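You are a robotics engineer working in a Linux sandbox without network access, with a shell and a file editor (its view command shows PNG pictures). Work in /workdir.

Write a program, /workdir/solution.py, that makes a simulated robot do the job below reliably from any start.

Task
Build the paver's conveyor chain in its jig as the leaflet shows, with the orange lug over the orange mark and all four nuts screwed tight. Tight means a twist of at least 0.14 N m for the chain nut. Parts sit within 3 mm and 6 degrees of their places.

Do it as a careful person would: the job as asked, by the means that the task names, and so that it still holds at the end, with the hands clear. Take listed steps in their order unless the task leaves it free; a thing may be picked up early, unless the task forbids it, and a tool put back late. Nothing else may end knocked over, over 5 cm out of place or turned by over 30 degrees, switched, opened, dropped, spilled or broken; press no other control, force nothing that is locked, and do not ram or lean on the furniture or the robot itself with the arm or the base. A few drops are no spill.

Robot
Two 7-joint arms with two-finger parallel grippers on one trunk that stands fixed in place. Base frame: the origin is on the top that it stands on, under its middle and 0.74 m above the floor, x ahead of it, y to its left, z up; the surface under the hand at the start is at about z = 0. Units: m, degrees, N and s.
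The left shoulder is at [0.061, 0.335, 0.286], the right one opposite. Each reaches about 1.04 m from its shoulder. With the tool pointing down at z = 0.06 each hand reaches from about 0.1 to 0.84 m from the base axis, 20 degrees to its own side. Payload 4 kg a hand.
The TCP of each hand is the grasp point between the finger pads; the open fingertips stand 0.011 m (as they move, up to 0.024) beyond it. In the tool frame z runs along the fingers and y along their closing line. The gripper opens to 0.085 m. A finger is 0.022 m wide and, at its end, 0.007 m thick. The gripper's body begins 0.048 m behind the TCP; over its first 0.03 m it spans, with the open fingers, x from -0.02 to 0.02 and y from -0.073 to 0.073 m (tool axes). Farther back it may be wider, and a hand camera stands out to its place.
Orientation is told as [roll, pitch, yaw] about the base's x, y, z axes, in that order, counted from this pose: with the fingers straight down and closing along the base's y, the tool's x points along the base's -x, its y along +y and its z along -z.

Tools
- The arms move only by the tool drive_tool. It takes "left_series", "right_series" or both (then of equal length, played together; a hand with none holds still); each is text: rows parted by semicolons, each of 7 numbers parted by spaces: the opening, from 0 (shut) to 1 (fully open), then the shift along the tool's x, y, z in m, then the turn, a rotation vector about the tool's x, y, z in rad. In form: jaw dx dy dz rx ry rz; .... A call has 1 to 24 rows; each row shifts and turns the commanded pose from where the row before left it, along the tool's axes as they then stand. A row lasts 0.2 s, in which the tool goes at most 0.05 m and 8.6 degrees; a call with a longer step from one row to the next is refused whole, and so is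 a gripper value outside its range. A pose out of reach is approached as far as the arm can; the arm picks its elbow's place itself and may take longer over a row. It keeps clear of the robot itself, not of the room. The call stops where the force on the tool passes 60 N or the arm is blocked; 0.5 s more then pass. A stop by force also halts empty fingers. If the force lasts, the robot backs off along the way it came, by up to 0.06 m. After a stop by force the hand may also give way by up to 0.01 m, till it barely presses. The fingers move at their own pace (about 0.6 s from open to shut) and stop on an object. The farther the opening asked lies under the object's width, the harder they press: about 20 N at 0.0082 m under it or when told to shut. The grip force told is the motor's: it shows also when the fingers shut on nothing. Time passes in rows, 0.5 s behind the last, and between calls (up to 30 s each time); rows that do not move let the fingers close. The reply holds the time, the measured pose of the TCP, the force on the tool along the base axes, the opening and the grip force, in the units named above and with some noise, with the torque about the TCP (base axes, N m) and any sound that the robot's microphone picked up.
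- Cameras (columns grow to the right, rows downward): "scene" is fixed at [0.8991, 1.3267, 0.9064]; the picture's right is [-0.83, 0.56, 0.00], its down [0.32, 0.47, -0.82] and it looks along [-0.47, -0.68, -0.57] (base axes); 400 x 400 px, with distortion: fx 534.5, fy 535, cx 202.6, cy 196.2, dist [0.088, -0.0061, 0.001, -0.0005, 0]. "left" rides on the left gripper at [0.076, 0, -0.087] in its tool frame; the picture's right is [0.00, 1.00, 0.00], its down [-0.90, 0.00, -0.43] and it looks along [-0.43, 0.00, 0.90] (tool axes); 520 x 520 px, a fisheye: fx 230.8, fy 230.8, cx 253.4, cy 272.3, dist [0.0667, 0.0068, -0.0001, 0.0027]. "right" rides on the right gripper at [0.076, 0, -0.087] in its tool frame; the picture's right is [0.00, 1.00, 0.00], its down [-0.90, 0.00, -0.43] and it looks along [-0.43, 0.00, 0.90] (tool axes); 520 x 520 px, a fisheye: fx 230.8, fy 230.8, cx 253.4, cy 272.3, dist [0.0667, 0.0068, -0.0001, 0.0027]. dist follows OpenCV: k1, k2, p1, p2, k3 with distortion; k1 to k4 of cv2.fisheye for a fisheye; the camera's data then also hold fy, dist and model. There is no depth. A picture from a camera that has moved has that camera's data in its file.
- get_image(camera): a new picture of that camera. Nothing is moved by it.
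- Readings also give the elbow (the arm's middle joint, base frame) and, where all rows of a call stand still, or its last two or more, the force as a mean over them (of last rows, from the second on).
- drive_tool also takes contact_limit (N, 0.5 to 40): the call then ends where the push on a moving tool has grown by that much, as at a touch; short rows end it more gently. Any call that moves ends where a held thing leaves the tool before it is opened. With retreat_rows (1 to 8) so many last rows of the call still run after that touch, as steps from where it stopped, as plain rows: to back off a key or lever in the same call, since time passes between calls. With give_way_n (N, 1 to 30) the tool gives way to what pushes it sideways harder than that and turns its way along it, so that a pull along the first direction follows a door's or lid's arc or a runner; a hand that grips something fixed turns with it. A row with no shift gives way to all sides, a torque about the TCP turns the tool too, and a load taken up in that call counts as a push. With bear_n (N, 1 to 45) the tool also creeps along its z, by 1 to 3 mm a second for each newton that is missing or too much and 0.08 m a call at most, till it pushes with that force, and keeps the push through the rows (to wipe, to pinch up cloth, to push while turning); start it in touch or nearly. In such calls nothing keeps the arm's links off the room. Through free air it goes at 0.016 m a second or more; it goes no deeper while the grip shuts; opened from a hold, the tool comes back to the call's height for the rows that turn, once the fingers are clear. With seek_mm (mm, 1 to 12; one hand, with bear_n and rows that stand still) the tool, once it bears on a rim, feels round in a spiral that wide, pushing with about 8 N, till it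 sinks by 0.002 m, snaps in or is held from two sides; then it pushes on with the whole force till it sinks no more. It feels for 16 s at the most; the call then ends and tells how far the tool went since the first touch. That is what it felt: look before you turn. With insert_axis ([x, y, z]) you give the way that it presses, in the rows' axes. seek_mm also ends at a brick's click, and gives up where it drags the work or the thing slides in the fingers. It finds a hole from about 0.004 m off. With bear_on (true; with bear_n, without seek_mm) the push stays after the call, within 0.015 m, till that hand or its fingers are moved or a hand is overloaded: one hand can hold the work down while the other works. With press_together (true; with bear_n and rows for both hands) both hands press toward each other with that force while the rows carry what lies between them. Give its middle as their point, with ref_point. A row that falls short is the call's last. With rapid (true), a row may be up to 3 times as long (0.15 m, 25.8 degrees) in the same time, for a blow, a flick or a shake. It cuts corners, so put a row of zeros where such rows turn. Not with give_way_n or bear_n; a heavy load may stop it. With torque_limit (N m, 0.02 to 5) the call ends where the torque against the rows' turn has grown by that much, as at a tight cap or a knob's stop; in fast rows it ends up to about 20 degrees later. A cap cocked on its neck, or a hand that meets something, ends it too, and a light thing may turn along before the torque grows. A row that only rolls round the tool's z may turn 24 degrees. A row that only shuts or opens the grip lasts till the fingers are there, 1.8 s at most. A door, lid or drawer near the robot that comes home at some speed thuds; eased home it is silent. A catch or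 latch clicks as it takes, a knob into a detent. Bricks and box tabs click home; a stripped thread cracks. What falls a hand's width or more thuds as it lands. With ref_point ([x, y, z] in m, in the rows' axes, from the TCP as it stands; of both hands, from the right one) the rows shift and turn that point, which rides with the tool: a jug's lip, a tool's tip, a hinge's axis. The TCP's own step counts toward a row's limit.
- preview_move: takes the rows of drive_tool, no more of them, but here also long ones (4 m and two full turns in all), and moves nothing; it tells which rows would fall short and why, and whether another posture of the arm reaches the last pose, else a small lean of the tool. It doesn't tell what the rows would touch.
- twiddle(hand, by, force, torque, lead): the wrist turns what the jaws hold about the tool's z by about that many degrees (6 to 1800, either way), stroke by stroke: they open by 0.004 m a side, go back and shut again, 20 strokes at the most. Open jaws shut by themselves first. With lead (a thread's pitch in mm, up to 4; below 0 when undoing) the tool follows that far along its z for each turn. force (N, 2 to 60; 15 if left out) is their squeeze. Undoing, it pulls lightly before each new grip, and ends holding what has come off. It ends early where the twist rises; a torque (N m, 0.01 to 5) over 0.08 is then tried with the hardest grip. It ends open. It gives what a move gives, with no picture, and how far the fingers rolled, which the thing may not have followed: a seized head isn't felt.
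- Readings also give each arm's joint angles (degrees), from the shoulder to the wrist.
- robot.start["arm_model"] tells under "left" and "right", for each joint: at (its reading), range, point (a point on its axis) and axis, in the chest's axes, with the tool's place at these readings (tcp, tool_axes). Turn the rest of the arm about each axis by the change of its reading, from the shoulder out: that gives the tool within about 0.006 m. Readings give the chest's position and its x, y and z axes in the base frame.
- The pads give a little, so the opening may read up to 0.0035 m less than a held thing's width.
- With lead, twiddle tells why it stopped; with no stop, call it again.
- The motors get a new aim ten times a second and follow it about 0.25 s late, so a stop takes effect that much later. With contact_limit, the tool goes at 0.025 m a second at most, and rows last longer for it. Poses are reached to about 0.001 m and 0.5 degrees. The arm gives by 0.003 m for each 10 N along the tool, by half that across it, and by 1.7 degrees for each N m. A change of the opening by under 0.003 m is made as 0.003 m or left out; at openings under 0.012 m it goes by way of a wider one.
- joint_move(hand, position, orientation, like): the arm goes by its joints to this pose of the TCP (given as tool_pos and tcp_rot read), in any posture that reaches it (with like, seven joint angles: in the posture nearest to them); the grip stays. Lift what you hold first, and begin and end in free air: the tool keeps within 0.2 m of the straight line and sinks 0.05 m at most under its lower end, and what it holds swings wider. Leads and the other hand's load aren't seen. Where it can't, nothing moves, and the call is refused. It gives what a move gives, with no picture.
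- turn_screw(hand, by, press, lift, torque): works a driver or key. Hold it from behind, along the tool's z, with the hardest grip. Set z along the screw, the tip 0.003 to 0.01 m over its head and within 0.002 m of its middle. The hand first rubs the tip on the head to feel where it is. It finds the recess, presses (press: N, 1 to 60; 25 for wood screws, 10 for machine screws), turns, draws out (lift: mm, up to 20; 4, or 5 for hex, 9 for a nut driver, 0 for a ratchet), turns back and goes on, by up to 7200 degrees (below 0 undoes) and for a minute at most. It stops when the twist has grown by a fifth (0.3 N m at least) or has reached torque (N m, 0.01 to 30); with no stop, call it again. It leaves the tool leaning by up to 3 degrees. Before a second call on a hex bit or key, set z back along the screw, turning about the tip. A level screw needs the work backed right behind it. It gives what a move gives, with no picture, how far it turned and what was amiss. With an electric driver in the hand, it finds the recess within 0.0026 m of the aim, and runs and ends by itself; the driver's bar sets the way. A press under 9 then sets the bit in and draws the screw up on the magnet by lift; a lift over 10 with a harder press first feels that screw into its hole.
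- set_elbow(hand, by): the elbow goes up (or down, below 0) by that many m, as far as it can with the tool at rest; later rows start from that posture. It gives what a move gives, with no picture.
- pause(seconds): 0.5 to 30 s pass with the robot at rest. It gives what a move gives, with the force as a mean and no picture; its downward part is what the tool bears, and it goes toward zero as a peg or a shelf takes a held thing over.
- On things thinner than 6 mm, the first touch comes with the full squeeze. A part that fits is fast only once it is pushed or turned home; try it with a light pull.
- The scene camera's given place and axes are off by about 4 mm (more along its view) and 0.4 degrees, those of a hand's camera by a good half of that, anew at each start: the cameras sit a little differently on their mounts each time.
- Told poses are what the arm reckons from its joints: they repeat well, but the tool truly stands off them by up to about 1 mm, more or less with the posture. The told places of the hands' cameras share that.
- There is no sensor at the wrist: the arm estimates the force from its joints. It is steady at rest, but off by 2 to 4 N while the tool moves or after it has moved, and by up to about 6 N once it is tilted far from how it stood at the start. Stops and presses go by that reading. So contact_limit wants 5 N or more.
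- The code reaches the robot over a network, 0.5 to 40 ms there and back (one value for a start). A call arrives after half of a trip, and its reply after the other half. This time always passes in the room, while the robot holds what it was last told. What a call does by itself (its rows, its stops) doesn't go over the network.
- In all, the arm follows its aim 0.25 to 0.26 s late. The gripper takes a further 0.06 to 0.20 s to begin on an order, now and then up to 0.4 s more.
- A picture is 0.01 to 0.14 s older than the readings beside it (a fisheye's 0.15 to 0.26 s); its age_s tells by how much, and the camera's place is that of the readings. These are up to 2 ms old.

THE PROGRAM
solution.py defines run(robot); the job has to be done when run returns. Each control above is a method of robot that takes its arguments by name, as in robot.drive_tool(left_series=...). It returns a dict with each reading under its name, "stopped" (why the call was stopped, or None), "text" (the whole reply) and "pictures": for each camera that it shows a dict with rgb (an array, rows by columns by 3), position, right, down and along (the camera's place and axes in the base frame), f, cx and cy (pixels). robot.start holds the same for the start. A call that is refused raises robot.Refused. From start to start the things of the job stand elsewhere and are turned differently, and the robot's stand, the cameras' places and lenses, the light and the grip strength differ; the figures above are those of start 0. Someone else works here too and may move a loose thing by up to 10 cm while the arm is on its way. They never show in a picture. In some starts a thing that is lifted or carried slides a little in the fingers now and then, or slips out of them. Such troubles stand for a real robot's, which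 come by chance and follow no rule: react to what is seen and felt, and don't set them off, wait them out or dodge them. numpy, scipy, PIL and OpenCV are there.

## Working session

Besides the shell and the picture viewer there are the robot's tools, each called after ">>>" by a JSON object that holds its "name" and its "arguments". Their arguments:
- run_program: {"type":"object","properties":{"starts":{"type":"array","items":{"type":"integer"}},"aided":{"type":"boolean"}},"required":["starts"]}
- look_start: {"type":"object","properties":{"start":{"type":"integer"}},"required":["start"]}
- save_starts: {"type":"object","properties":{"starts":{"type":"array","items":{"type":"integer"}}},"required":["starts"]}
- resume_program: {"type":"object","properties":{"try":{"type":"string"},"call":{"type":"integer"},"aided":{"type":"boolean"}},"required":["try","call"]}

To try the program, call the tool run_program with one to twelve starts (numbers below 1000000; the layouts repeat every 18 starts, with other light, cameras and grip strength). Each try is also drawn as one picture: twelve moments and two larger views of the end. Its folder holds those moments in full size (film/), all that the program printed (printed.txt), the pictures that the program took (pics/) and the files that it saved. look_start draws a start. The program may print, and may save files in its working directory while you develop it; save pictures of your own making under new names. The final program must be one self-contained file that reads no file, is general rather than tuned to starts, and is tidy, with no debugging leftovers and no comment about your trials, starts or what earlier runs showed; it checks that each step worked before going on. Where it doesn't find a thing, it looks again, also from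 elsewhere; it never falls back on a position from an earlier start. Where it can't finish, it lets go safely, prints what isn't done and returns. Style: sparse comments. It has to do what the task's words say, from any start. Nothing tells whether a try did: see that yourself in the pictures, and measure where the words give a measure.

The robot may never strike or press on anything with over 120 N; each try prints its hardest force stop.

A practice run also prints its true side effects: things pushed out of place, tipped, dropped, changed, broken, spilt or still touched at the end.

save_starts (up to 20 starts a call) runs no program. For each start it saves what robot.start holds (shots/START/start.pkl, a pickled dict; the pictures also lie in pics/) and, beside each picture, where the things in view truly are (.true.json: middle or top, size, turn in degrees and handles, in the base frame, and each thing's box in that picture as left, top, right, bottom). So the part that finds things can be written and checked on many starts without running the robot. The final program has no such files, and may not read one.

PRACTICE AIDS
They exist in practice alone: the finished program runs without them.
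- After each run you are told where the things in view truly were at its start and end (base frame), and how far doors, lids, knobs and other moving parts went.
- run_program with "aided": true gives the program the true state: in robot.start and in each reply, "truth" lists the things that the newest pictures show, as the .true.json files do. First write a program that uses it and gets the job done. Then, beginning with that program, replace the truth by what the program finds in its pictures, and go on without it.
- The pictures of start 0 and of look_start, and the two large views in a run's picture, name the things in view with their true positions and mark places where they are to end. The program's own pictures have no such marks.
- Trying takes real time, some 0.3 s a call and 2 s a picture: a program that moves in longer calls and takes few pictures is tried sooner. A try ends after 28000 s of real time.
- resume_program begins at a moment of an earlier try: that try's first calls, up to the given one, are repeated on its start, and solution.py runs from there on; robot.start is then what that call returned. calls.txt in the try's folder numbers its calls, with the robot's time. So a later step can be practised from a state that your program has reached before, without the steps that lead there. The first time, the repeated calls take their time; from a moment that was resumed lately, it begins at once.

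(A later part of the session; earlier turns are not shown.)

View /workdir/tmp/a.png

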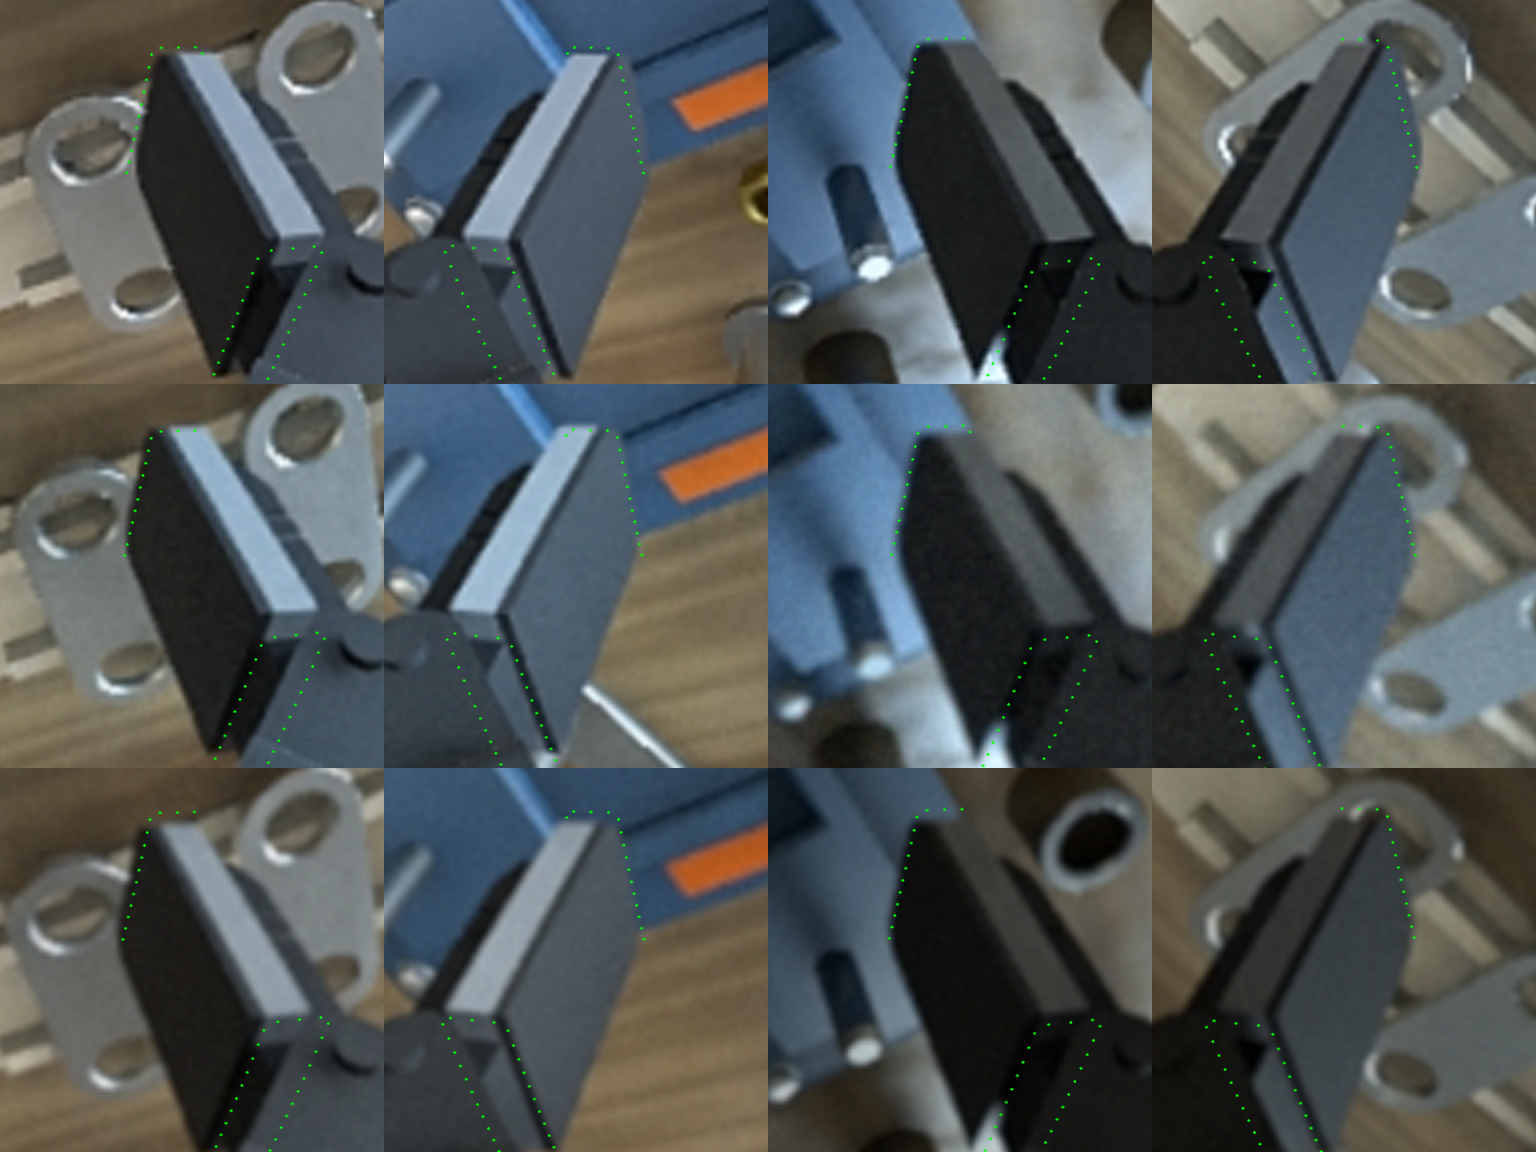

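```bash
cd /workdir && ls && cat build.sh && wc -l src/* dev/* tmp/*.py && cat src/10_geom.py src/15_parts.py
```

```text
build.sh
dev
pics
runs
shots
solution.py
src
start0
tmp
#!/bin/bash
# usage: build.sh [extra files]  -> solution.py ; also tmp/sol.py for offline tests
cd /workdir; cat src/[0-9]*.py "$@" > solution.py; cat src/[0-9]*.py > tmp/sol.py
  141 src/10_geom.py
   29 src/15_parts.py
  239 src/20_vision.py
  224 src/30_arm.py
   45 dev/base0.py
   16 dev/e1.py
   32 dev/e2.py
   31 dev/e3.py
   27 dev/e4.py
   32 dev/e5.py
   13 dev/kin0.py
   57 tmp/cam.py
   58 tmp/k.py
   24 tmp/lay.py
  633 tmp/sol.py
   27 tmp/util.py
 1628 total
"""Builds the paver's conveyor chain in its jig.

The hand cameras are calibrated on the jig. Parts are found and measured by fitting their
known shapes to picture edges, on the bench, in the fingers and after each is fitted.
Lengths are in m; angles are in degrees unless they are joint angles or rotation vectors.
"""
import itertools

import cv2
import numpy as np
from scipy.spatial.transform import Rotation

UP = np.array([0.0, 0.0, 1.0])
TOOL_DOWN = np.diag([-1.0, 1.0, -1.0])


class Trouble(Exception):
    """A step did not work and may be tried again."""


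# ---------------------------------------------------------------- geometry

def turn(vector):
    return cv2.Rodrigues(np.asarray(vector, float))[0]


def turn_vector(matrix):
    return Rotation.from_matrix(matrix).as_rotvec()


def about(axis, degrees):
    return turn(np.eye(3)["xyz".index(axis)] * np.radians(degrees))


def swing(source, target):
    """The least turn that takes one unit vector to another, as a rotation vector."""
    axis = np.cross(source, target)
    sine = np.linalg.norm(axis)
    return axis * np.arctan2(sine, source @ target) / max(sine, 1e-9)


def norm(vectors):
    return np.linalg.norm(vectors, axis=-1)


def wrap(degrees, period=360):
    return (degrees + period / 2) % period - period / 2


class Pose:
    def __init__(self, p=(0, 0, 0), R=np.eye(3)):
        self.p, self.R = np.array(p, float), np.array(R, float)

    def __matmul__(self, other):
        return Pose(self(other.p), self.R @ other.R)

    def __call__(self, points):
        return np.asarray(points) @ self.R.T + self.p

    def local(self, points):
        return (np.asarray(points) - self.p) @ self.R

    def inverse(self):
        return Pose(-self.p @ self.R, self.R.T)

    def shifted(self, shift):
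        return Pose(self.p + shift, self.R)

    def nudged(self, step):
        """Shifted by step[:3] and turned about its origin by step[3:], in its own axes."""
        return self @ Pose(step[:3], turn(step[3:]))

    @property
    def yaw(self):
        return np.degrees(np.arctan2(self.R[1, 0], self.R[0, 0]))

    @property
    def tilt(self):
        return np.degrees(np.arccos(np.clip(self.R[2, 2], -1, 1)))


def level(x, y, z=0.0, yaw=0.0):
    return Pose((x, y, z), about("z", yaw))


def pointing_down(yaw, pitch=0.0):
    return about("z", yaw) @ TOOL_DOWN @ about("y", pitch)


class Solid:
    """A convex polygon grown by a radius and drawn out from z0 to z1, with bores (x, y, r)."""

    def __init__(self, corners, radius, z0, z1, bores=(), chamfer=0.0):
        self.corners = np.array(corners, float).reshape(-1, 2)
        self.sides = np.roll(self.corners, -1, axis=0) - self.corners
        self.radius, self.z0, self.z1 = radius, z0, z1
        self.bores, self.chamfer = bores, chamfer

    def distance(self, points):
        offset = points[..., None, :2] - self.corners
        along = (offset * self.sides).sum(-1) / np.maximum((self.sides ** 2).sum(-1), 1e-12)
        flat = norm(offset - np.clip(along, 0, 1)[..., None] * self.sides).min(-1)
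        if len(self.corners) > 2:
            left = self.sides[:, 0] * offset[..., 1] - self.sides[:, 1] * offset[..., 0]
            flat = np.where((left > 0).all(-1), -flat, flat)
        flat = flat - self.radius
        for x, y, r in self.bores:
            flat = np.maximum(flat, r - norm(points[..., :2] - (x, y)))
        tall = np.maximum(self.z0 - points[..., 2], points[..., 2] - self.z1)
        outside = np.hypot(np.maximum(flat, 0), np.maximum(tall, 0))
        return outside + np.minimum(np.maximum(flat, tall), 0)


def block(x0, x1, y0, y1, z0, z1, radius=0.0):
    x0, x1, y0, y1 = x0 + radius, x1 - radius, y0 + radius, y1 - radius
    return Solid([(x0, y0), (x1, y0), (x1, y1), (x0, y1)], radius, z0, z1)


class Body:
    def __init__(self, solids, pose=Pose()):
        self.solids, self.pose = solids, pose

    def distance(self, points):
        points = self.pose.local(points)
        return np.min([solid.distance(points) for solid in self.solids], axis=0)


def rod(a, b, radius):
    a, b = np.array(a, float), np.array(b, float)
    length = norm(b - a)
    return Body([Solid((0, 0), radius, 0, length)], Pose(a, turn(swing(UP, (b - a) / length))))


def clearance(balls, bodies):
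    """The least gap between balls (rows of x, y, z, radius) and bodies."""
    return min(((body.distance(balls[:, :3]) - balls[:, 3]).min() for body in bodies), default=1.0)


def carried(pose, balls):
    return np.column_stack([pose(balls[:, :3]), balls[:, 3]])


# ---------------------------------------------------------------- the parts

PITCH, PLATE = 0.064, 0.006
HOLES = [(-PITCH / 2, 0), (PITCH / 2, 0)]
BASE_TOP, DECK_TOP = 0.008, 0.014


def plate(bore=None):
    return Solid(HOLES, 0.018, 0, PLATE, [(x, y, bore) for x, y in HOLES] if bore else [])


SHAPES = {
    "pin link": [plate()] + [Solid(hole, 0.006, PLATE, 0.064, chamfer=0.001) for hole in HOLES],
    "bushed link": [plate(0.0067)] + [Solid(hole, 0.01, PLATE, 0.038, [(*hole, 0.0067)]) for hole in HOLES],
    "roller": [Solid((0, 0), 0.016, 0, 0.025, [(0, 0, 0.0108)])],
    "inner bar": [plate(0.0108)],
    "outer bar": [plate(0.007)],
    "lug bar": [plate(0.007), Solid([(-0.016, 0.013), (0.016, 0.013), (0, 0.031)], 0.009, 0, PLATE,
                                    [(0, 0.029, 0.005)])],
    "nut": [Solid([(0.01097 * np.cos(a), 0.01097 * np.sin(a)) for a in np.arange(6) * np.pi / 3],
                  0, 0, 0.011, [(0, 0, 0.0065)])],
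}
MARK = block(0.034, 0.094, 0.0345, 0.0455, BASE_TOP, BASE_TOP)
POSTS = [Solid((side * 2.5 * PITCH, 0), 0.006, DECK_TOP, 0.048, chamfer=0.001) for side in (-1, 1)]
JIG = [block(-0.21, 0.21, -0.05, 0.05, 0, BASE_TOP, 0.008), MARK, *POSTS,
       block(-0.19, 0.19, -0.029, 0.029, BASE_TOP, DECK_TOP),
       *[block(x - 0.053, x + 0.053, -0.02, 0.02, DECK_TOP, DECK_TOP) for x in (-PITCH, PITCH)]]
```

```bash
cd /workdir && cat src/20_vision.py
```

```text
# ---------------------------------------------------------------- seeing

class View:
    """One picture with its camera; a hand camera also knows where its own fingers are."""

    def __init__(self, picture, tool=None, opening=None, mount_error=np.zeros(6)):
        axes = np.array([picture["right"], picture["down"], picture["along"]], float).T
        self.told = Pose(picture["position"], turn(turn_vector(axes)))
        self.camera = self.told.nudged(mount_error)
        self.focal = np.array([picture["f"], picture.get("fy", picture["f"])], float)
        self.centre = np.array([picture["cx"], picture["cy"]], float)
        self.dist, self.fisheye = picture["dist"], picture.get("model") == "fisheye"
        self.tool = tool
        rgb = np.asarray(picture["rgb"], np.float32)
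        self.size = np.array(rgb.shape[1::-1])
        self.frame, self.fingers = self.masks(rgb, opening)
        self.rgb = rgb / np.median(rgb[(self.frame > 0) & (self.fingers == 0)].mean(-1))
        red, green, blue = np.moveaxis(self.rgb, -1, 0)
        self.tones = np.dstack([(red + green + blue) / 3, 0.8 * (red - blue), green - (red + blue) / 2])

    def masks(self, rgb, opening):
        frame, fingers = np.ones(rgb.shape[:2], np.uint8), np.zeros(rgb.shape[:2], np.uint8)
        if self.fisheye:
            lit = np.argwhere(cv2.blur(rgb.max(-1), (5, 5)) > 14)[:, ::-1]
            frame[:] = 0
            cv2.fillConvexPoly(frame, cv2.convexHull(lit.astype(np.int32)), 1)
        frame = cv2.erode(frame, np.ones((13, 13), np.uint8), borderValue=0)
        if self.tool is not None:
            for box in gripper_boxes(opening):
                grid = np.array(list(itertools.product(*[np.linspace(*span, 4) for span in box])))
                hull = cv2.convexHull(self.project(self.tool(grid)).astype(np.int32))
                cv2.fillConvexPoly(fingers, hull, 1)
        return frame, fingers

    def project(self, points):
        x, y, z = np.moveaxis(self.camera.local(points), -1, 0)
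        k = self.dist
        if self.fisheye:
            radius = np.hypot(x, y) + 1e-12
            angle = np.minimum(np.arctan2(radius, z), 1.6)
            s = angle ** 2
            scale = angle * (1 + s * (k[0] + s * (k[1] + s * (k[2] + s * k[3])))) / radius
        else:
            z = np.maximum(z, 1e-3)
            s = np.minimum((x ** 2 + y ** 2) / z ** 2, 1.0)
            scale = (1 + s * (k[0] + s * k[1])) / z
        return self.centre + self.focal * np.stack([x * scale, y * scale], -1)

    def pick(self, image, pixels, method=cv2.INTER_LINEAR):
        pixels = np.asarray(pixels, np.float32)
        flat = pixels if pixels.ndim == 3 else pixels[:, None]
        values = cv2.remap(image, flat[..., 0], flat[..., 1], method)
        return values if pixels.ndim == 3 else values[:, 0]

    def shows(self, points):
        pixels = self.project(points)
        shown = self.pick(self.frame, pixels, cv2.INTER_NEAREST) > 0
        if self.tool is not None:
            behind = self.tool.local(points)[..., 0] < 0.02
            shown &= ~(behind & (self.pick(self.fingers, pixels, cv2.INTER_NEAREST) > 0))
        return shown

    def colours(self, points):
        return self.pick(self.rgb, self.project(points))


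def gripper_boxes(opening):
    """Boxes in the tool frame that cover the gripper as its camera sees it."""
    tip, half = fingertip(opening), opening / 2
    finger = [((-0.012, 0.012), (half - 0.001, half + 0.009), (tip - 0.04, tip + 0.0015)),
              ((-0.012, 0.012), (half, half + 0.016), (tip - 0.04, tip - 0.015)),
              ((-0.018, 0.021), (half - 0.001, half + 0.034), (tip - 0.06, tip - 0.036)),
              ((-0.018, 0.021), (0.7 * half, 0.075), (-0.07, tip - 0.055)),
              ((-0.018, 0.024), (0.0, 0.08), (-0.11, -0.05))]
    return finger + [(x, (-y[1], -y[0]), z) for x, y, z in finger]


def arc(centre, radius, first, last, spacing):
    count = max(int(round(radius * (last - first) / spacing)), 0)
    angles = first + (np.arange(count) + 0.5) * (last - first) / max(count, 1)
    outward = np.column_stack([np.cos(angles), np.sin(angles)])
    return centre + radius * outward, outward


def rims(solid, spacing):
    """Points and outward normals round a solid's outline and its bores."""
    if len(solid.corners) == 1:
        pieces = [arc(solid.corners[0], solid.radius, 0, 2 * np.pi, spacing)]
    else:
        facing = np.arctan2(-solid.sides[:, 0], solid.sides[:, 1])
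        pieces = []
        for corner, side, before, angle in zip(solid.corners, solid.sides, np.roll(facing, 1), facing):
            pieces.append(arc(corner, solid.radius, before, before + (angle - before) % (2 * np.pi), spacing))
            count = max(int(norm(side) / spacing), 1)
            outward = np.tile([np.cos(angle), np.sin(angle)], (count, 1))
            along = (np.arange(count)[:, None] + 0.5) / count
            pieces.append((corner + along * side + solid.radius * outward, outward))
    for x, y, r in solid.bores:
        points, outward = arc((x, y), r, 0, 2 * np.pi, spacing)
        pieces.append((points, -outward))
    return [np.vstack(column) for column in zip(*pieces)]


def contours(solid, eye, spacing):
    """A solid's edges and flanks from an eye: points, directions, points just outside."""
    def lifted(flat, z):
        return np.column_stack([flat, np.broadcast_to(z, len(flat))])

    flat, outward = rims(solid, spacing)
    along = lifted(outward[:, ::-1] * (-1, 1), 0)
    if solid.z0 == solid.z1:
        return [(lifted(flat, solid.z0), along, lifted(flat, solid.z0 + 0.001))]
    bevel = solid.chamfer / 2
    pieces = [(lifted(flat - bevel * outward, z), along, lifted(flat + 3e-4 * outward, z + inward))
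              for z, inward in ((solid.z1 - bevel, -3e-4), (solid.z0, 3e-4))]
    if len(solid.corners) == 1:
        sight = eye[:2] - solid.corners[0]
        if norm(sight) > 2 * solid.radius:
            spread = np.arccos(solid.radius / norm(sight))
            heights = np.arange(solid.z0 + 0.003, solid.z1 - 0.002, 1.5 * spacing)
            for angle in np.arctan2(sight[1], sight[0]) + np.array([-spread, spread]):
                outward = np.tile([np.cos(angle), np.sin(angle)], (len(heights), 1))
                flat = solid.corners[0] + solid.radius * outward
                pieces.append((lifted(flat, heights), np.tile(UP, (len(heights), 1)),
                               lifted(flat + 3e-4 * outward, heights)))
    return pieces


def unhidden(points, eye, bodies):
    sight = (eye - points) / norm(eye - points)[:, None]
    steps = np.concatenate([[0, 0.001, 0.002, 0.004], np.arange(0.007, 0.095, 0.004)])
    clear = np.ones(len(points), bool)
    for body in bodies:
        samples = body.pose.local(points[:, None] + steps[:, None] * sight[:, None])
        for solid in body.solids:
            low = np.append(solid.corners.min(0) - solid.radius, solid.z0)
            high = np.append(solid.corners.max(0) + solid.radius, solid.z1)
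            near = ((samples > low) & (samples < high)).all(-1)
            if near.any():
                clear[np.nonzero(near)[0][solid.distance(samples[near]) < -1e-4]] = False
    return clear


def visible_edges(view, body, others=(), spacing=0.002):
    """The body's edge points that the view can show, and their directions, in the body's frame."""
    eye = body.pose.local(view.camera.p)
    pieces = [piece for solid in body.solids for piece in contours(solid, eye, spacing)]
    points, along, outside = (np.vstack(column) for column in zip(*pieces))
    seen = view.shows(body.pose(points)) & unhidden(body.pose(outside), view.camera.p, [body, *others])
    return points[seen], along[seen]


def edge_strength(view, pixels, normals, offsets):
    """Contrast across the normals at each offset (px) along them."""
    def tones(shift):
        return view.pick(view.tones, pixels[:, None] + (offsets + shift)[:, None] * normals[:, None])
    before, after = tones(-0.8), tones(0.8)
    return norm(after - before) / (0.5 + (before[..., 0] + after[..., 0]) / 4)


def across(view, points, along):
    pixels = view.project(points)
    tangent = view.project(points + 1e-4 * along) - pixels
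    return pixels, tangent[..., ::-1] * (-1, 1) / (norm(tangent)[..., None] + 1e-9)


def match_edges(view, points, along, window):
    """For each edge point: the offset (px) of a picture edge, its weight, and px per m of shift."""
    pixels, normals = across(view, points, along)
    offsets = np.arange(-window - 0.5, window + 0.6, 0.5)
    strength = edge_strength(view, pixels, normals, offsets)
    left, middle, right = strength[:, :-2], strength[:, 1:-1], strength[:, 2:]
    merit = np.sqrt(middle) * np.exp(-0.5 * (offsets[1:-1] / window) ** 2)
    merit = merit * ((middle >= left) & (middle > right))
    best = np.arange(len(points)), merit.argmax(1)
    bend = np.minimum(left[best] - 2 * middle[best] + right[best], -1e-6)
    offset = offsets[best[1] + 1] + np.clip(0.25 * (left[best] - right[best]) / bend, -0.25, 0.25)
    weight = np.clip((middle[best] - 0.04) / 0.12, 0, 1) * (merit[best] > 0)
    slopes = [((view.project(points + 1e-4 * axis) - pixels) * normals).sum(-1) for axis in np.eye(3)]
    return offset, weight, np.column_stack(slopes) / 1e-4


def leverage(pose, points, slopes):
    """How each edge offset changes with a nudge of the pose that carries the points."""
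    slopes = slopes @ pose.R
    return np.hstack([slopes, np.cross(pose.local(points), slopes)])


def robust_step(jacobian, offsets, weights, scale, spread, so_far):
    """Least squares that discounts outliers and keeps so_far + step within about the spread."""
    step, prior = np.zeros(len(spread)), 1 / np.asarray(spread, float) ** 2
    for softness in (3, 1.5, 1, 1):
        w = weights / (1 + ((offsets - jacobian @ step) / (softness * scale)) ** 2) ** 2
        step = np.linalg.solve(jacobian.T @ (w[:, None] * jacobian) + np.diag(prior),
                               jacobian.T @ (w * offsets) - prior * so_far)
    return step


def fit(views, body, freedom, others=(), windows=(4, 2.5, 1.5, 1.5), spacing=0.002):
    """Moves a body onto the picture edges; returns its pose and the share of its edges found.

    freedom holds the spread allowed for shifts along and turns about the base axes.
    """
    pose, so_far = body.pose, np.zeros(6)
    spread = np.maximum(freedom, 1e-7)
    for index, window in enumerate(windows):
        if index in (0, 2):
            edges = [(view, *visible_edges(view, Body(body.solids, pose), others, spacing)) for view in views]
            edges = [edge for edge in edges if len(edge[1]) > 8]
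            if not edges:
                return pose, 0.0
        found = [(pose(points), *match_edges(view, pose(points), along @ pose.R.T, window))
                 for view, points, along in edges]
        points, offsets, weights, slopes = (np.concatenate(column) for column in zip(*found))
        jacobian = leverage(Pose(pose.p), points, slopes)
        step = robust_step(jacobian, offsets, weights, 0.5 * window, spread, so_far)
        pose, so_far = Pose(pose.p + step[:3], turn(step[3:]) @ pose.R), so_far + step
    return pose, float(np.mean(weights * (np.abs(offsets - jacobian @ step) < 1.0)))


def calibrate(views, body):
    """Finds the camera's mounting error and the body's place on the bench from several views."""
    pose, mount, moved = body.pose, np.zeros(6), np.zeros(6)
    spread = [0.01] * 3 + [0.02] * 3 + [0.05, 0.05, 1e-7, 1e-7, 1e-7, 0.1]
    for window in (10, 8, 5, 3, 2, 1.5, 1.5):
        found = []
        for view in views:
            points, along = visible_edges(view, Body(body.solids, pose), spacing=0.004)
            offsets, weights, slopes = match_edges(view, pose(points), along @ pose.R.T, window)
            jacobian = [-leverage(view.camera, pose(points), slopes), leverage(pose, pose(points), slopes)]
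            found.append((np.hstack(jacobian), offsets, weights))
        jacobian, offsets, weights = (np.concatenate(column) for column in zip(*found))
        step = robust_step(jacobian, offsets, weights, 0.5 * window, spread, np.append(mount, moved))
        mount, moved, pose = mount + step[:6], moved + step[6:], pose.nudged(step[6:])
        for view in views:
            view.camera = view.told.nudged(mount)
    return mount, pose, float(np.mean(weights * (np.abs(offsets) < 1.0)))
```

```bash
cd /workdir && cat src/30_arm.py && cat dev/e4.py && cat tmp/util.py tmp/lay.py
```

```text
# ---------------------------------------------------------------- the robot

FULL_OPENING = 0.085
WRIST_TO_TCP = 0.3095
UPPER_ARM, FOREARM = 0.4208, 0.3144
HAND_BALLS = [
    (0, 0, -0.088, 0.038), (0, 0, -0.13, 0.04), (0, 0, -0.18, 0.04), (0, 0, -0.24, 0.042),
    (0, 0, -0.31, 0.05), (0.082, 0, -0.102, 0.022), (0.05, 0, -0.125, 0.018),
    (0.065, 0.02, -0.17, 0.028), (0.065, -0.02, -0.17, 0.028), (-0.055, 0, -0.115, 0.026)]
TRUNK = [
    rod((0, 0, 0), (0, 0, 0.09), 0.045), Body([block(-0.12, 0.08, -0.026, 0.026, 0.08, 0.11)]),
    rod((0, 0, 0.1), (-0.09, 0, 0.8), 0.022), rod((-0.11, 0, 0.83), (0.0, 0, 0.83), 0.055),
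    rod((0.06, 0.33, 0), (0.06, 0.33, 0.33), 0.05), rod((0.06, -0.33, 0), (0.06, -0.33, 0.33), 0.05)]


def fingertip(opening):
    """How far the fingertips stand beyond the TCP."""
    return np.sqrt(0.057 ** 2 - (opening / 2 - 0.005) ** 2) - 0.0325


def hand_balls(opening):
    tip, half = fingertip(opening), opening / 2
    finger = [(x, half + 0.0035, tip - 0.0035, 0.0035) for x in (-0.008, 0, 0.008)]
    finger += [(x, half + 0.005, tip - depth, 0.005) for x in (-0.006, 0.006) for depth in (0.012, 0.022)]
    finger += [(0, half + 0.01, tip - 0.036, 0.011), (0, half + 0.016, tip - 0.058, 0.017),
               (0, 0.04 + 0.16 * opening, -0.075, 0.02)]
    return np.array(finger + [(x, -y, z, r) for x, y, z, r in finger] + HAND_BALLS)


class Linkage:
    """The kinematics of one arm."""

    def __init__(self, start, name):
        model = start["arm_model"][name]
        chest = Pose(start["chest position"], np.array(start["chest axes"]).T)
        self.rest, self.limits = np.radians(model["at"]), np.radians(model["range"])
        self.points = chest(model["point"])
        self.axes = np.array(model["axis"]) @ chest.R.T
        self.axes /= norm(self.axes)[:, None]
        self.tool = chest @ Pose(model["tcp"], turn(turn_vector(np.array(model["tool_axes"]).T)))
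        self.shoulder = np.append(self.points[0, :2], self.points[1, 2])
        self.sense = np.sign(self.axes[0, 2])

    def forward(self, q):
        R, shift, points, axes = np.eye(3), np.zeros(3), [], []
        for point, axis, angle in zip(self.points, self.axes, q - self.rest):
            points.append(R @ point + shift)
            axes.append(R @ axis)
            R = R @ turn(axis * angle)
            shift = points[-1] - R @ point
        return Pose(shift, R) @ self.tool, np.array(points), np.array(axes)

    def follow(self, q, goal):
        """The joints near q that give the goal pose, or None."""
        for _ in range(12):
            tool, points, axes = self.forward(q)
            error = np.append(goal.p - tool.p, 0.3 * cv2.Rodrigues(goal.R @ tool.R.T)[0])
            if norm(error) < 1e-3:
                spare = np.minimum(q - self.limits[:, 0], self.limits[:, 1] - q)
                return q if (spare > np.radians([3, 3, 3, 1, 3, 3, 4])).all() else None
            jacobian = np.hstack([np.cross(axes, tool.p - points), 0.3 * axes]).T
            step = jacobian.T @ np.linalg.solve(jacobian @ jacobian.T + 1e-4 * np.eye(6), error)
            q = q + step * min(1.0, 0.4 / norm(step))
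        return None

    def polar(self, pose, q=None):
        """Wrist distance and heading, TCP height, and the tool's yaw and lean from that heading."""
        wrist = pose.p - WRIST_TO_TCP * pose.R[:, 2] - self.shoulder
        heading = np.degrees(np.arctan2(wrist[1], wrist[0]))
        R = about("z", -heading) @ pose.R
        lean = swing(-UP, R[:, 2])
        yaw = Pose(R=turn(-lean) @ R @ TOOL_DOWN).yaw % 360
        if q is not None:
            by_joint = 180 + self.sense * np.degrees(q[6])
            yaw = by_joint + wrap(yaw - by_joint)
        return np.array([norm(wrist[:2]), heading, pose.p[2], yaw, lean[0], lean[1]])

    def from_polar(self, polar):
        distance, heading, z, yaw, *lean = polar
        facing = about("z", heading)
        R = facing @ turn(lean + [0]) @ pointing_down(yaw)
        p = self.shoulder + distance * facing[:, 0] + WRIST_TO_TCP * R[:, 2]
        return Pose((p[0], p[1], z), R)

    def upright(self, pose):
        """The elbow-up joints for a pose, or None."""
        distance, heading, z, yaw, _, lean = self.polar(pose)
        height = z - WRIST_TO_TCP * pose.R[2, 2] - self.shoulder[2]
        span = np.hypot(distance, height)
        if not 0.24 < span < 0.725:
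            return None
        elbow = np.arccos((span ** 2 - UPPER_ARM ** 2 - FOREARM ** 2) / (2 * UPPER_ARM * FOREARM))
        lift = np.arctan2(distance, height) - np.arcsin(FOREARM * np.sin(elbow) / span)
        q = [self.sense * np.radians(heading), lift, 0, elbow, 0, np.pi - lift - elbow + lean,
             self.sense * np.radians(yaw - 180)]
        return self.follow(np.array(q), pose)

    def balls(self, q):
        points = self.forward(q)[1]
        upper = np.column_stack([np.linspace(points[1], points[3], 8)[3:], np.full(5, 0.052)])
        fore = np.column_stack([np.linspace(points[3], points[5], 7)[1:], np.full(6, 0.045)])
        return np.vstack([upper, fore])


def subdivide(pose_at, start):
    """Poses along pose_at(0..1) that lie no more than a row apart."""
    count = 1
    while True:
        poses = [start] + [pose_at(k / count) for k in range(1, count + 1)]
        worst = max(max(norm(b.p - a.p) / 0.047, norm(turn_vector(a.R.T @ b.R)) / 0.143)
                    for a, b in zip(poses, poses[1:]))
        if worst <= 1:
            return poses[1:]
        count = max(count + 1, int(count * worst))


def straight(start, goal):
    spin = turn_vector(start.R.T @ goal.R)
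    return subdivide(lambda t: Pose(start.p + t * (goal.p - start.p), start.R @ turn(t * spin)), start)


class Hand:
    def __init__(self, robot, name):
        self.robot, self.name = robot, name
        self.linkage = Linkage(robot.start, name)
        self.opening = FULL_OPENING
        self.mount_error = np.zeros(6)
        self.load = np.zeros((0, 4))
        self.read(robot.start, lost=True)

    def read(self, reply, lost=False):
        """Takes the readings; the commanded pose is estimated afresh when it is lost."""
        def value(key):
            return np.array(reply[f"{self.name}_{key}"], float)
        R = Rotation.from_euler("xyz", value("tcp_rot"), degrees=True).as_matrix() @ TOOL_DOWN
        self.pose = Pose(value("tool_pos"), R)
        self.q = np.radians(value("joint angles"))
        self.width, self.force = float(value("grip_width")), value("wrist_force")
        self.reply = reply
        if lost:
            self.aim, self.agreed = self.pose, 1

    def rows(self, poses):
        rows = []
        for a, b in zip([self.aim] + poses, poses):
            step = [self.opening / FULL_OPENING, *a.local(b.p), *turn_vector(a.R.T @ b.R)]
            rows.append(" ".join(f"{value:.6f}" for value in step))
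        return {f"{self.name}_series": "; ".join(rows)}

    def drive(self, poses, **options):
        """Runs through the poses; returns why it was stopped, if it was."""
        for first in range(0, len(poses), 24):
            batch = poses[first:first + 24]
            reply = self.robot.drive_tool(**self.rows(batch), **options)
            self.read(reply)
            miss = self.pose.p - batch[-1].p
            twist = turn_vector(batch[-1].R.T @ self.pose.R)
            if reply["stopped"] or norm(miss) > 0.004 or norm(twist) > 0.03:
                self.read(reply, lost=True)
                return reply["stopped"] or "fell short"
            self.agreed = min(self.agreed + 1, 12)
            self.aim = Pose(batch[-1].p + miss / self.agreed, batch[-1].R @ turn(twist / self.agreed))
        return None

    def move(self, goal, **options):
        return self.drive(straight(self.aim, goal), **options)

    def jaws(self, opening):
        self.opening = min(opening, FULL_OPENING)
        self.read(self.robot.drive_tool(**self.rows([self.aim])))

    def reaches(self, poses):
        every = -(-len(poses) // 24)
        reply = self.robot.preview_move(**self.rows(poses[::-every][::-1]))
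        return "fall short" not in reply["text"]

    def shape(self, pose, opening=None):
        balls = hand_balls(self.opening if opening is None else opening)
        return carried(pose, np.vstack([balls, self.load]))

    def bodies(self):
        tool, points, _ = self.linkage.forward(self.q)
        return [rod(points[1], points[3], 0.055), rod(points[3], points[5], 0.05),
                rod(points[5] - 0.05 * tool.R[:, 2], tool((0, 0, 0.02)), 0.075)]

    def routes(self, goal, floor):
        """Ways round the shoulder to the goal, the more direct ones first."""
        a, b = self.linkage.polar(self.aim, self.q), self.linkage.polar(goal)
        for extra, tuck in itertools.product((0, 0.05, 0.12, 0.2), (False, True)):
            keys = [a, a.copy(), b.copy(), b]
            for key in keys[1:3]:
                key[2] = max(key[2], floor + extra)
            if tuck:
                keys[2:2] = [np.array([0.3, k[1], k[2], 180, 0, 0]) for k in keys[1:3]]
            route = [self.aim]
            for one, two in zip(keys, keys[1:]):
                if norm(two - one) > 1e-6:
                    route += subdivide(
                        lambda t: self.linkage.from_polar(one + t * (two - one)), route[-1])
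            yield route[1:] or [goal]

    def sweep_gap(self, poses, bodies):
        """The least gap to the bodies on the way through the poses; below 0 if out of reach."""
        q, balls = self.q, []
        for pose in poses:
            q = self.linkage.follow(q, pose)
            if q is None:
                return -1.0
            balls += [self.linkage.balls(q), self.shape(pose)]
        return clearance(np.vstack(balls), bodies)

    def travel(self, goal, bodies, floor):
        """Goes to the goal clear of the bodies, crossing at the floor height or above."""
        need = min(0.012, clearance(self.shape(self.aim), bodies) - 0.002,
                   clearance(self.shape(goal), bodies) - 0.002)
        for route in self.routes(goal, floor):
            if self.sweep_gap(route, bodies) > max(need, -0.02) and self.reaches(route):
                why = self.drive(route)
                if why:
                    raise Trouble(f"the {self.name} arm was stopped on its way: {why}")
                return True
        return False

def run(robot):
    np.set_printoptions(precision=4,suppress=True)
    L,R=Hand(robot,'left'),Hand(robot,'right')
    J=level(.3465,.2137,0,45)
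    room=[Body([block(-.8,.8,-.6,-.41,0,.42),block(-.65,-.38,-.42,-.28,0,.1),block(-.2,.2,-.05,.05,0,.05),block(-.8,.8,-.5,.34,-.1,0)],J),
          Body([block(-.22,.27,-.3,0,0,.31)],J@Pose((0,-.15,0),about('x',30)))]
    import pickle
    log=[]
    def go(H,pose,floor=.13,pic=True):
        O=R if H is L else L
        ok=H.travel(pose,room+TRUNK+O.bodies(),floor)
        if not ok:print('FAIL',H.name,pose.p)
        if abs(H.q[2])>.6: H.read(robot.set_elbow(hand=H.name,by=.3))
        if pic:
            H.read(robot.drive_tool(**H.rows([H.aim])));d=robot.get_image(camera=H.name)
            log.append((H.name,H.pose.p,H.pose.R,H.width,d['pictures'][H.name]))
    P=lambda H,*a:H.linkage.from_polar(np.array([*a,0,0.]))
    go(R,P(R,.26,-10,.5,300),.25,False)
    for yaw in (290,200,110,20):
        go(L,Pose(J((0,0,.12)),pointing_down(yaw)))
    for r,h,rel in((.27,-25,90),(.26,-72,110),(.48,-62,150),(.43,-18,180),(.54,8,180),(.47,33,180),(.27,40,120)):
        go(L,P(L,r,h,.22,rel))
    go(L,P(L,.36,70,.3,150),.25,False)
    for yaw in (10,280,190,100):
        go(R,Pose(J((-.03,0,.12)),pointing_down(yaw)))
    go(R,Pose((.1,.14,.14),pointing_down(135)))
    pickle.dump(log,open('log.pkl','wb'))
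import sys,pickle,time;sys.path.insert(0,'/workdir/tmp')
from sol import *
np.set_printoptions(precision=2,suppress=True,linewidth=160)
def views_of(run,mount=None):
    log=pickle.load(open(f'/workdir/runs/{run}/log.pkl','rb'))
    out=[]
    for l in log:
        v=View(l[4],Pose(l[1],l[2]),l[3],mount[l[0]] if mount else np.zeros(6));v.hand=l[0];v.raw=l[4]['rgb'];out.append(v)
    return out
def draw(view,bodies,k=2,centre=None,hw=None,others=None,mask=False,spacing=.002):
    im=view.raw[...,::-1].copy()
    if mask:
        for m,c in((view.fingers,(0,0,255)),(view.frame,(255,0,0))):
            cv2.drawContours(im,cv2.findContours(m,cv2.RETR_LIST,cv2.CHAIN_APPROX_NONE)[0],-1,c,1)
    if centre is None: c=np.array([260,260.]);hw=260
    else: c=view.project(np.array(centre))
    n=int(2*hw*k)
    im=cv2.warpAffine(im,np.array([[k,0,n/2-c[0]*k],[0,k,n/2-c[1]*k]]),(n,n),flags=cv2.INTER_CUBIC)
    for b in bodies:
        pts,_=visible_edges(view,b,[o for o in (others if others is not None else bodies) if o is not b],spacing)
        if len(pts)==0:continue
        for p in (view.project(b.pose(pts))-c)*k+n/2: cv2.circle(im,(int(p[0]*8),int(p[1]*8)),6,(0,255,0),-1,cv2.LINE_AA,3)
    return im
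def sheet(ims,cols,path='/workdir/tmp/a.png'):
    ims=list(ims)
    while len(ims)%cols: ims.append(np.zeros_like(ims[0]))
    cv2.imwrite(path,np.vstack([np.hstack(ims[r:r+cols]) for r in range(0,len(ims),cols)]))
import json,pickle,cv2,numpy as np
def truth(s):
    T={}
    for c in ('scene','left','right'):
        for t in json.load(open(f'/workdir/shots/{s}/pics/000_{c}.true.json'))['things']:
            T[(t['name'],tuple(t['centre']))]=t
    return list(T.values())
if __name__=='__main__':
    S=1000
    im=np.full((1100,1200,3),255,np.uint8)
    P=lambda x,y:(int(850-y*S),int(900-x*S))
    for g in np.arange(-.3,.91,.1):
        cv2.line(im,P(g,-.35),P(g,.85),(220,220,220));cv2.line(im,P(-.2,g),P(.9,g),(220,220,220))
        cv2.putText(im,f'{g:.1f}',P(g,.84),0,.4,(0,0,0));cv2.putText(im,f'{g:.1f}',P(-.15,g),0,.4,(0,0,0))
    col={'chain roller':(0,150,0),'slat lug bar':(0,128,255),'bushed link':(255,0,0),'inner side bar':(150,150,150),'pin link':(0,0,255),'outer side bar':(0,0,0)}
    for s in range(18):
        for t in truth(s):
            x,y,z=t['centre'];a=np.radians(t['yaw'])
            if t['name']=='chain roller': cv2.circle(im,P(x,y),16,col[t['name']])
            else: cv2.line(im,P(x-.05*np.cos(a),y-.05*np.sin(a)),P(x+.05*np.cos(a),y+.05*np.sin(a)),col[t['name']],2)
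            cv2.putText(im,str(s),P(x,y),0,.35,(0,0,0))
    for y in(.33,-.33): cv2.circle(im,P(.06,y),47,(0,0,0),2)
    cv2.circle(im,P(0,0),40,(0,0,0),2)
    cv2.imwrite('/workdir/tmp/lay.png',im)
```

View /workdir/start0/pics/000_scene.png

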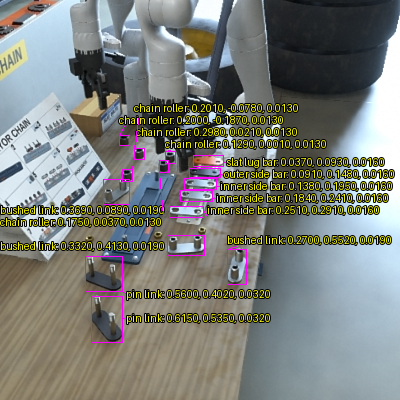

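```bash
cd /workdir && python tmp/lay.py && ls runs shots/0 shots/0/pics runs/007_start1 && cat dev/e5.py | head -40
```

```text
runs:
002_start0
003_start0
004_start0
005_start0
006_start3
007_start1
007_start13
007_start4

runs/007_start1:
calls.txt
film
film.png
log.pkl
pics
printed.txt
solution.py

shots/0:
pics
start.pkl

shots/0/pics:
000_left.json
000_left.png
000_left.true.json
000_right.json
000_right.png
000_right.true.json
000_scene.json
000_scene.png
000_scene.true.json
def run(robot):
    np.set_printoptions(precision=4,suppress=True)
    L,R=Hand(robot,'left'),Hand(robot,'right')
    J=level(.3465,.2137,0,45)
    room=[Body([block(-.8,.8,-.6,-.41,0,.42),block(-.65,-.38,-.42,-.28,0,.1),block(-.2,.2,-.05,.05,0,.05),block(-.8,.8,-.5,.34,-.1,0)],J),
          Body([block(-.22,.27,-.3,0,0,.31)],J@Pose((0,-.15,0),about('x',30)))]
    def st(H,tag): print(H.name,tag,H.pose.p,np.round(np.degrees(H.q)),H.reply['time_s'])
    def go(H,pose,floor=.13):
        O=R if H is L else L
        q=H.q
        for p in next(H.routes(pose,floor)):
            if q is not None:q=H.linkage.follow(q,p)
        ok=H.travel(pose,room+TRUNK+O.bodies(),floor);st(H,ok)
        if q is not None:print('   pred',np.round(np.degrees(q)))
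    def roll(H,deg,step):
        n=int(abs(deg)/step)
        why=H.drive([Pose(H.aim.p,about('z',deg*(k+1)/n)@H.aim.R) for k in range(n)]);st(H,('roll',deg,step,why))
    def elbow(H):
        H.read(robot.set_elbow(hand=H.name,by=.3));st(H,'elbow');print((H.pose.p-H.aim.p)*1e3,H.reply['text'][:0],H.reply['stopped'])
    go(R,R.linkage.from_polar(np.array([.26,-10,.5,300,0,0.])),.25)
    go(L,Pose(J((0,0,.13)),pointing_down(-45)))
    elbow(L)
    roll(L,-276,23);roll(L,276,23);roll(L,-276,8);elbow(L);roll(L,138,23);elbow(L)
    go(L,Pose((.28,-.2,.13),pointing_down(45)));elbow(L)
    go(L,Pose((.6,.6,.13),pointing_down(200)));elbow(L)
    go(L,Pose((.184,.241,.13),pointing_down(135,20)));elbow(L)
    go(L,Pose((.184,.241,.13),pointing_down(135,-20)));elbow(L)
    go(L,Pose((.184,.241,.06),pointing_down(135,20)),0);elbow(L)
    robot.get_image(camera='scene');robot.get_image(camera='left')
    go(L,Pose(J((.128,0,.13)),pointing_down(45,20)));elbow(L)
    go(L,Pose(J((-.128,0,.13)),pointing_down(225,20)));elbow(L)
    robot.get_image(camera='scene')
```

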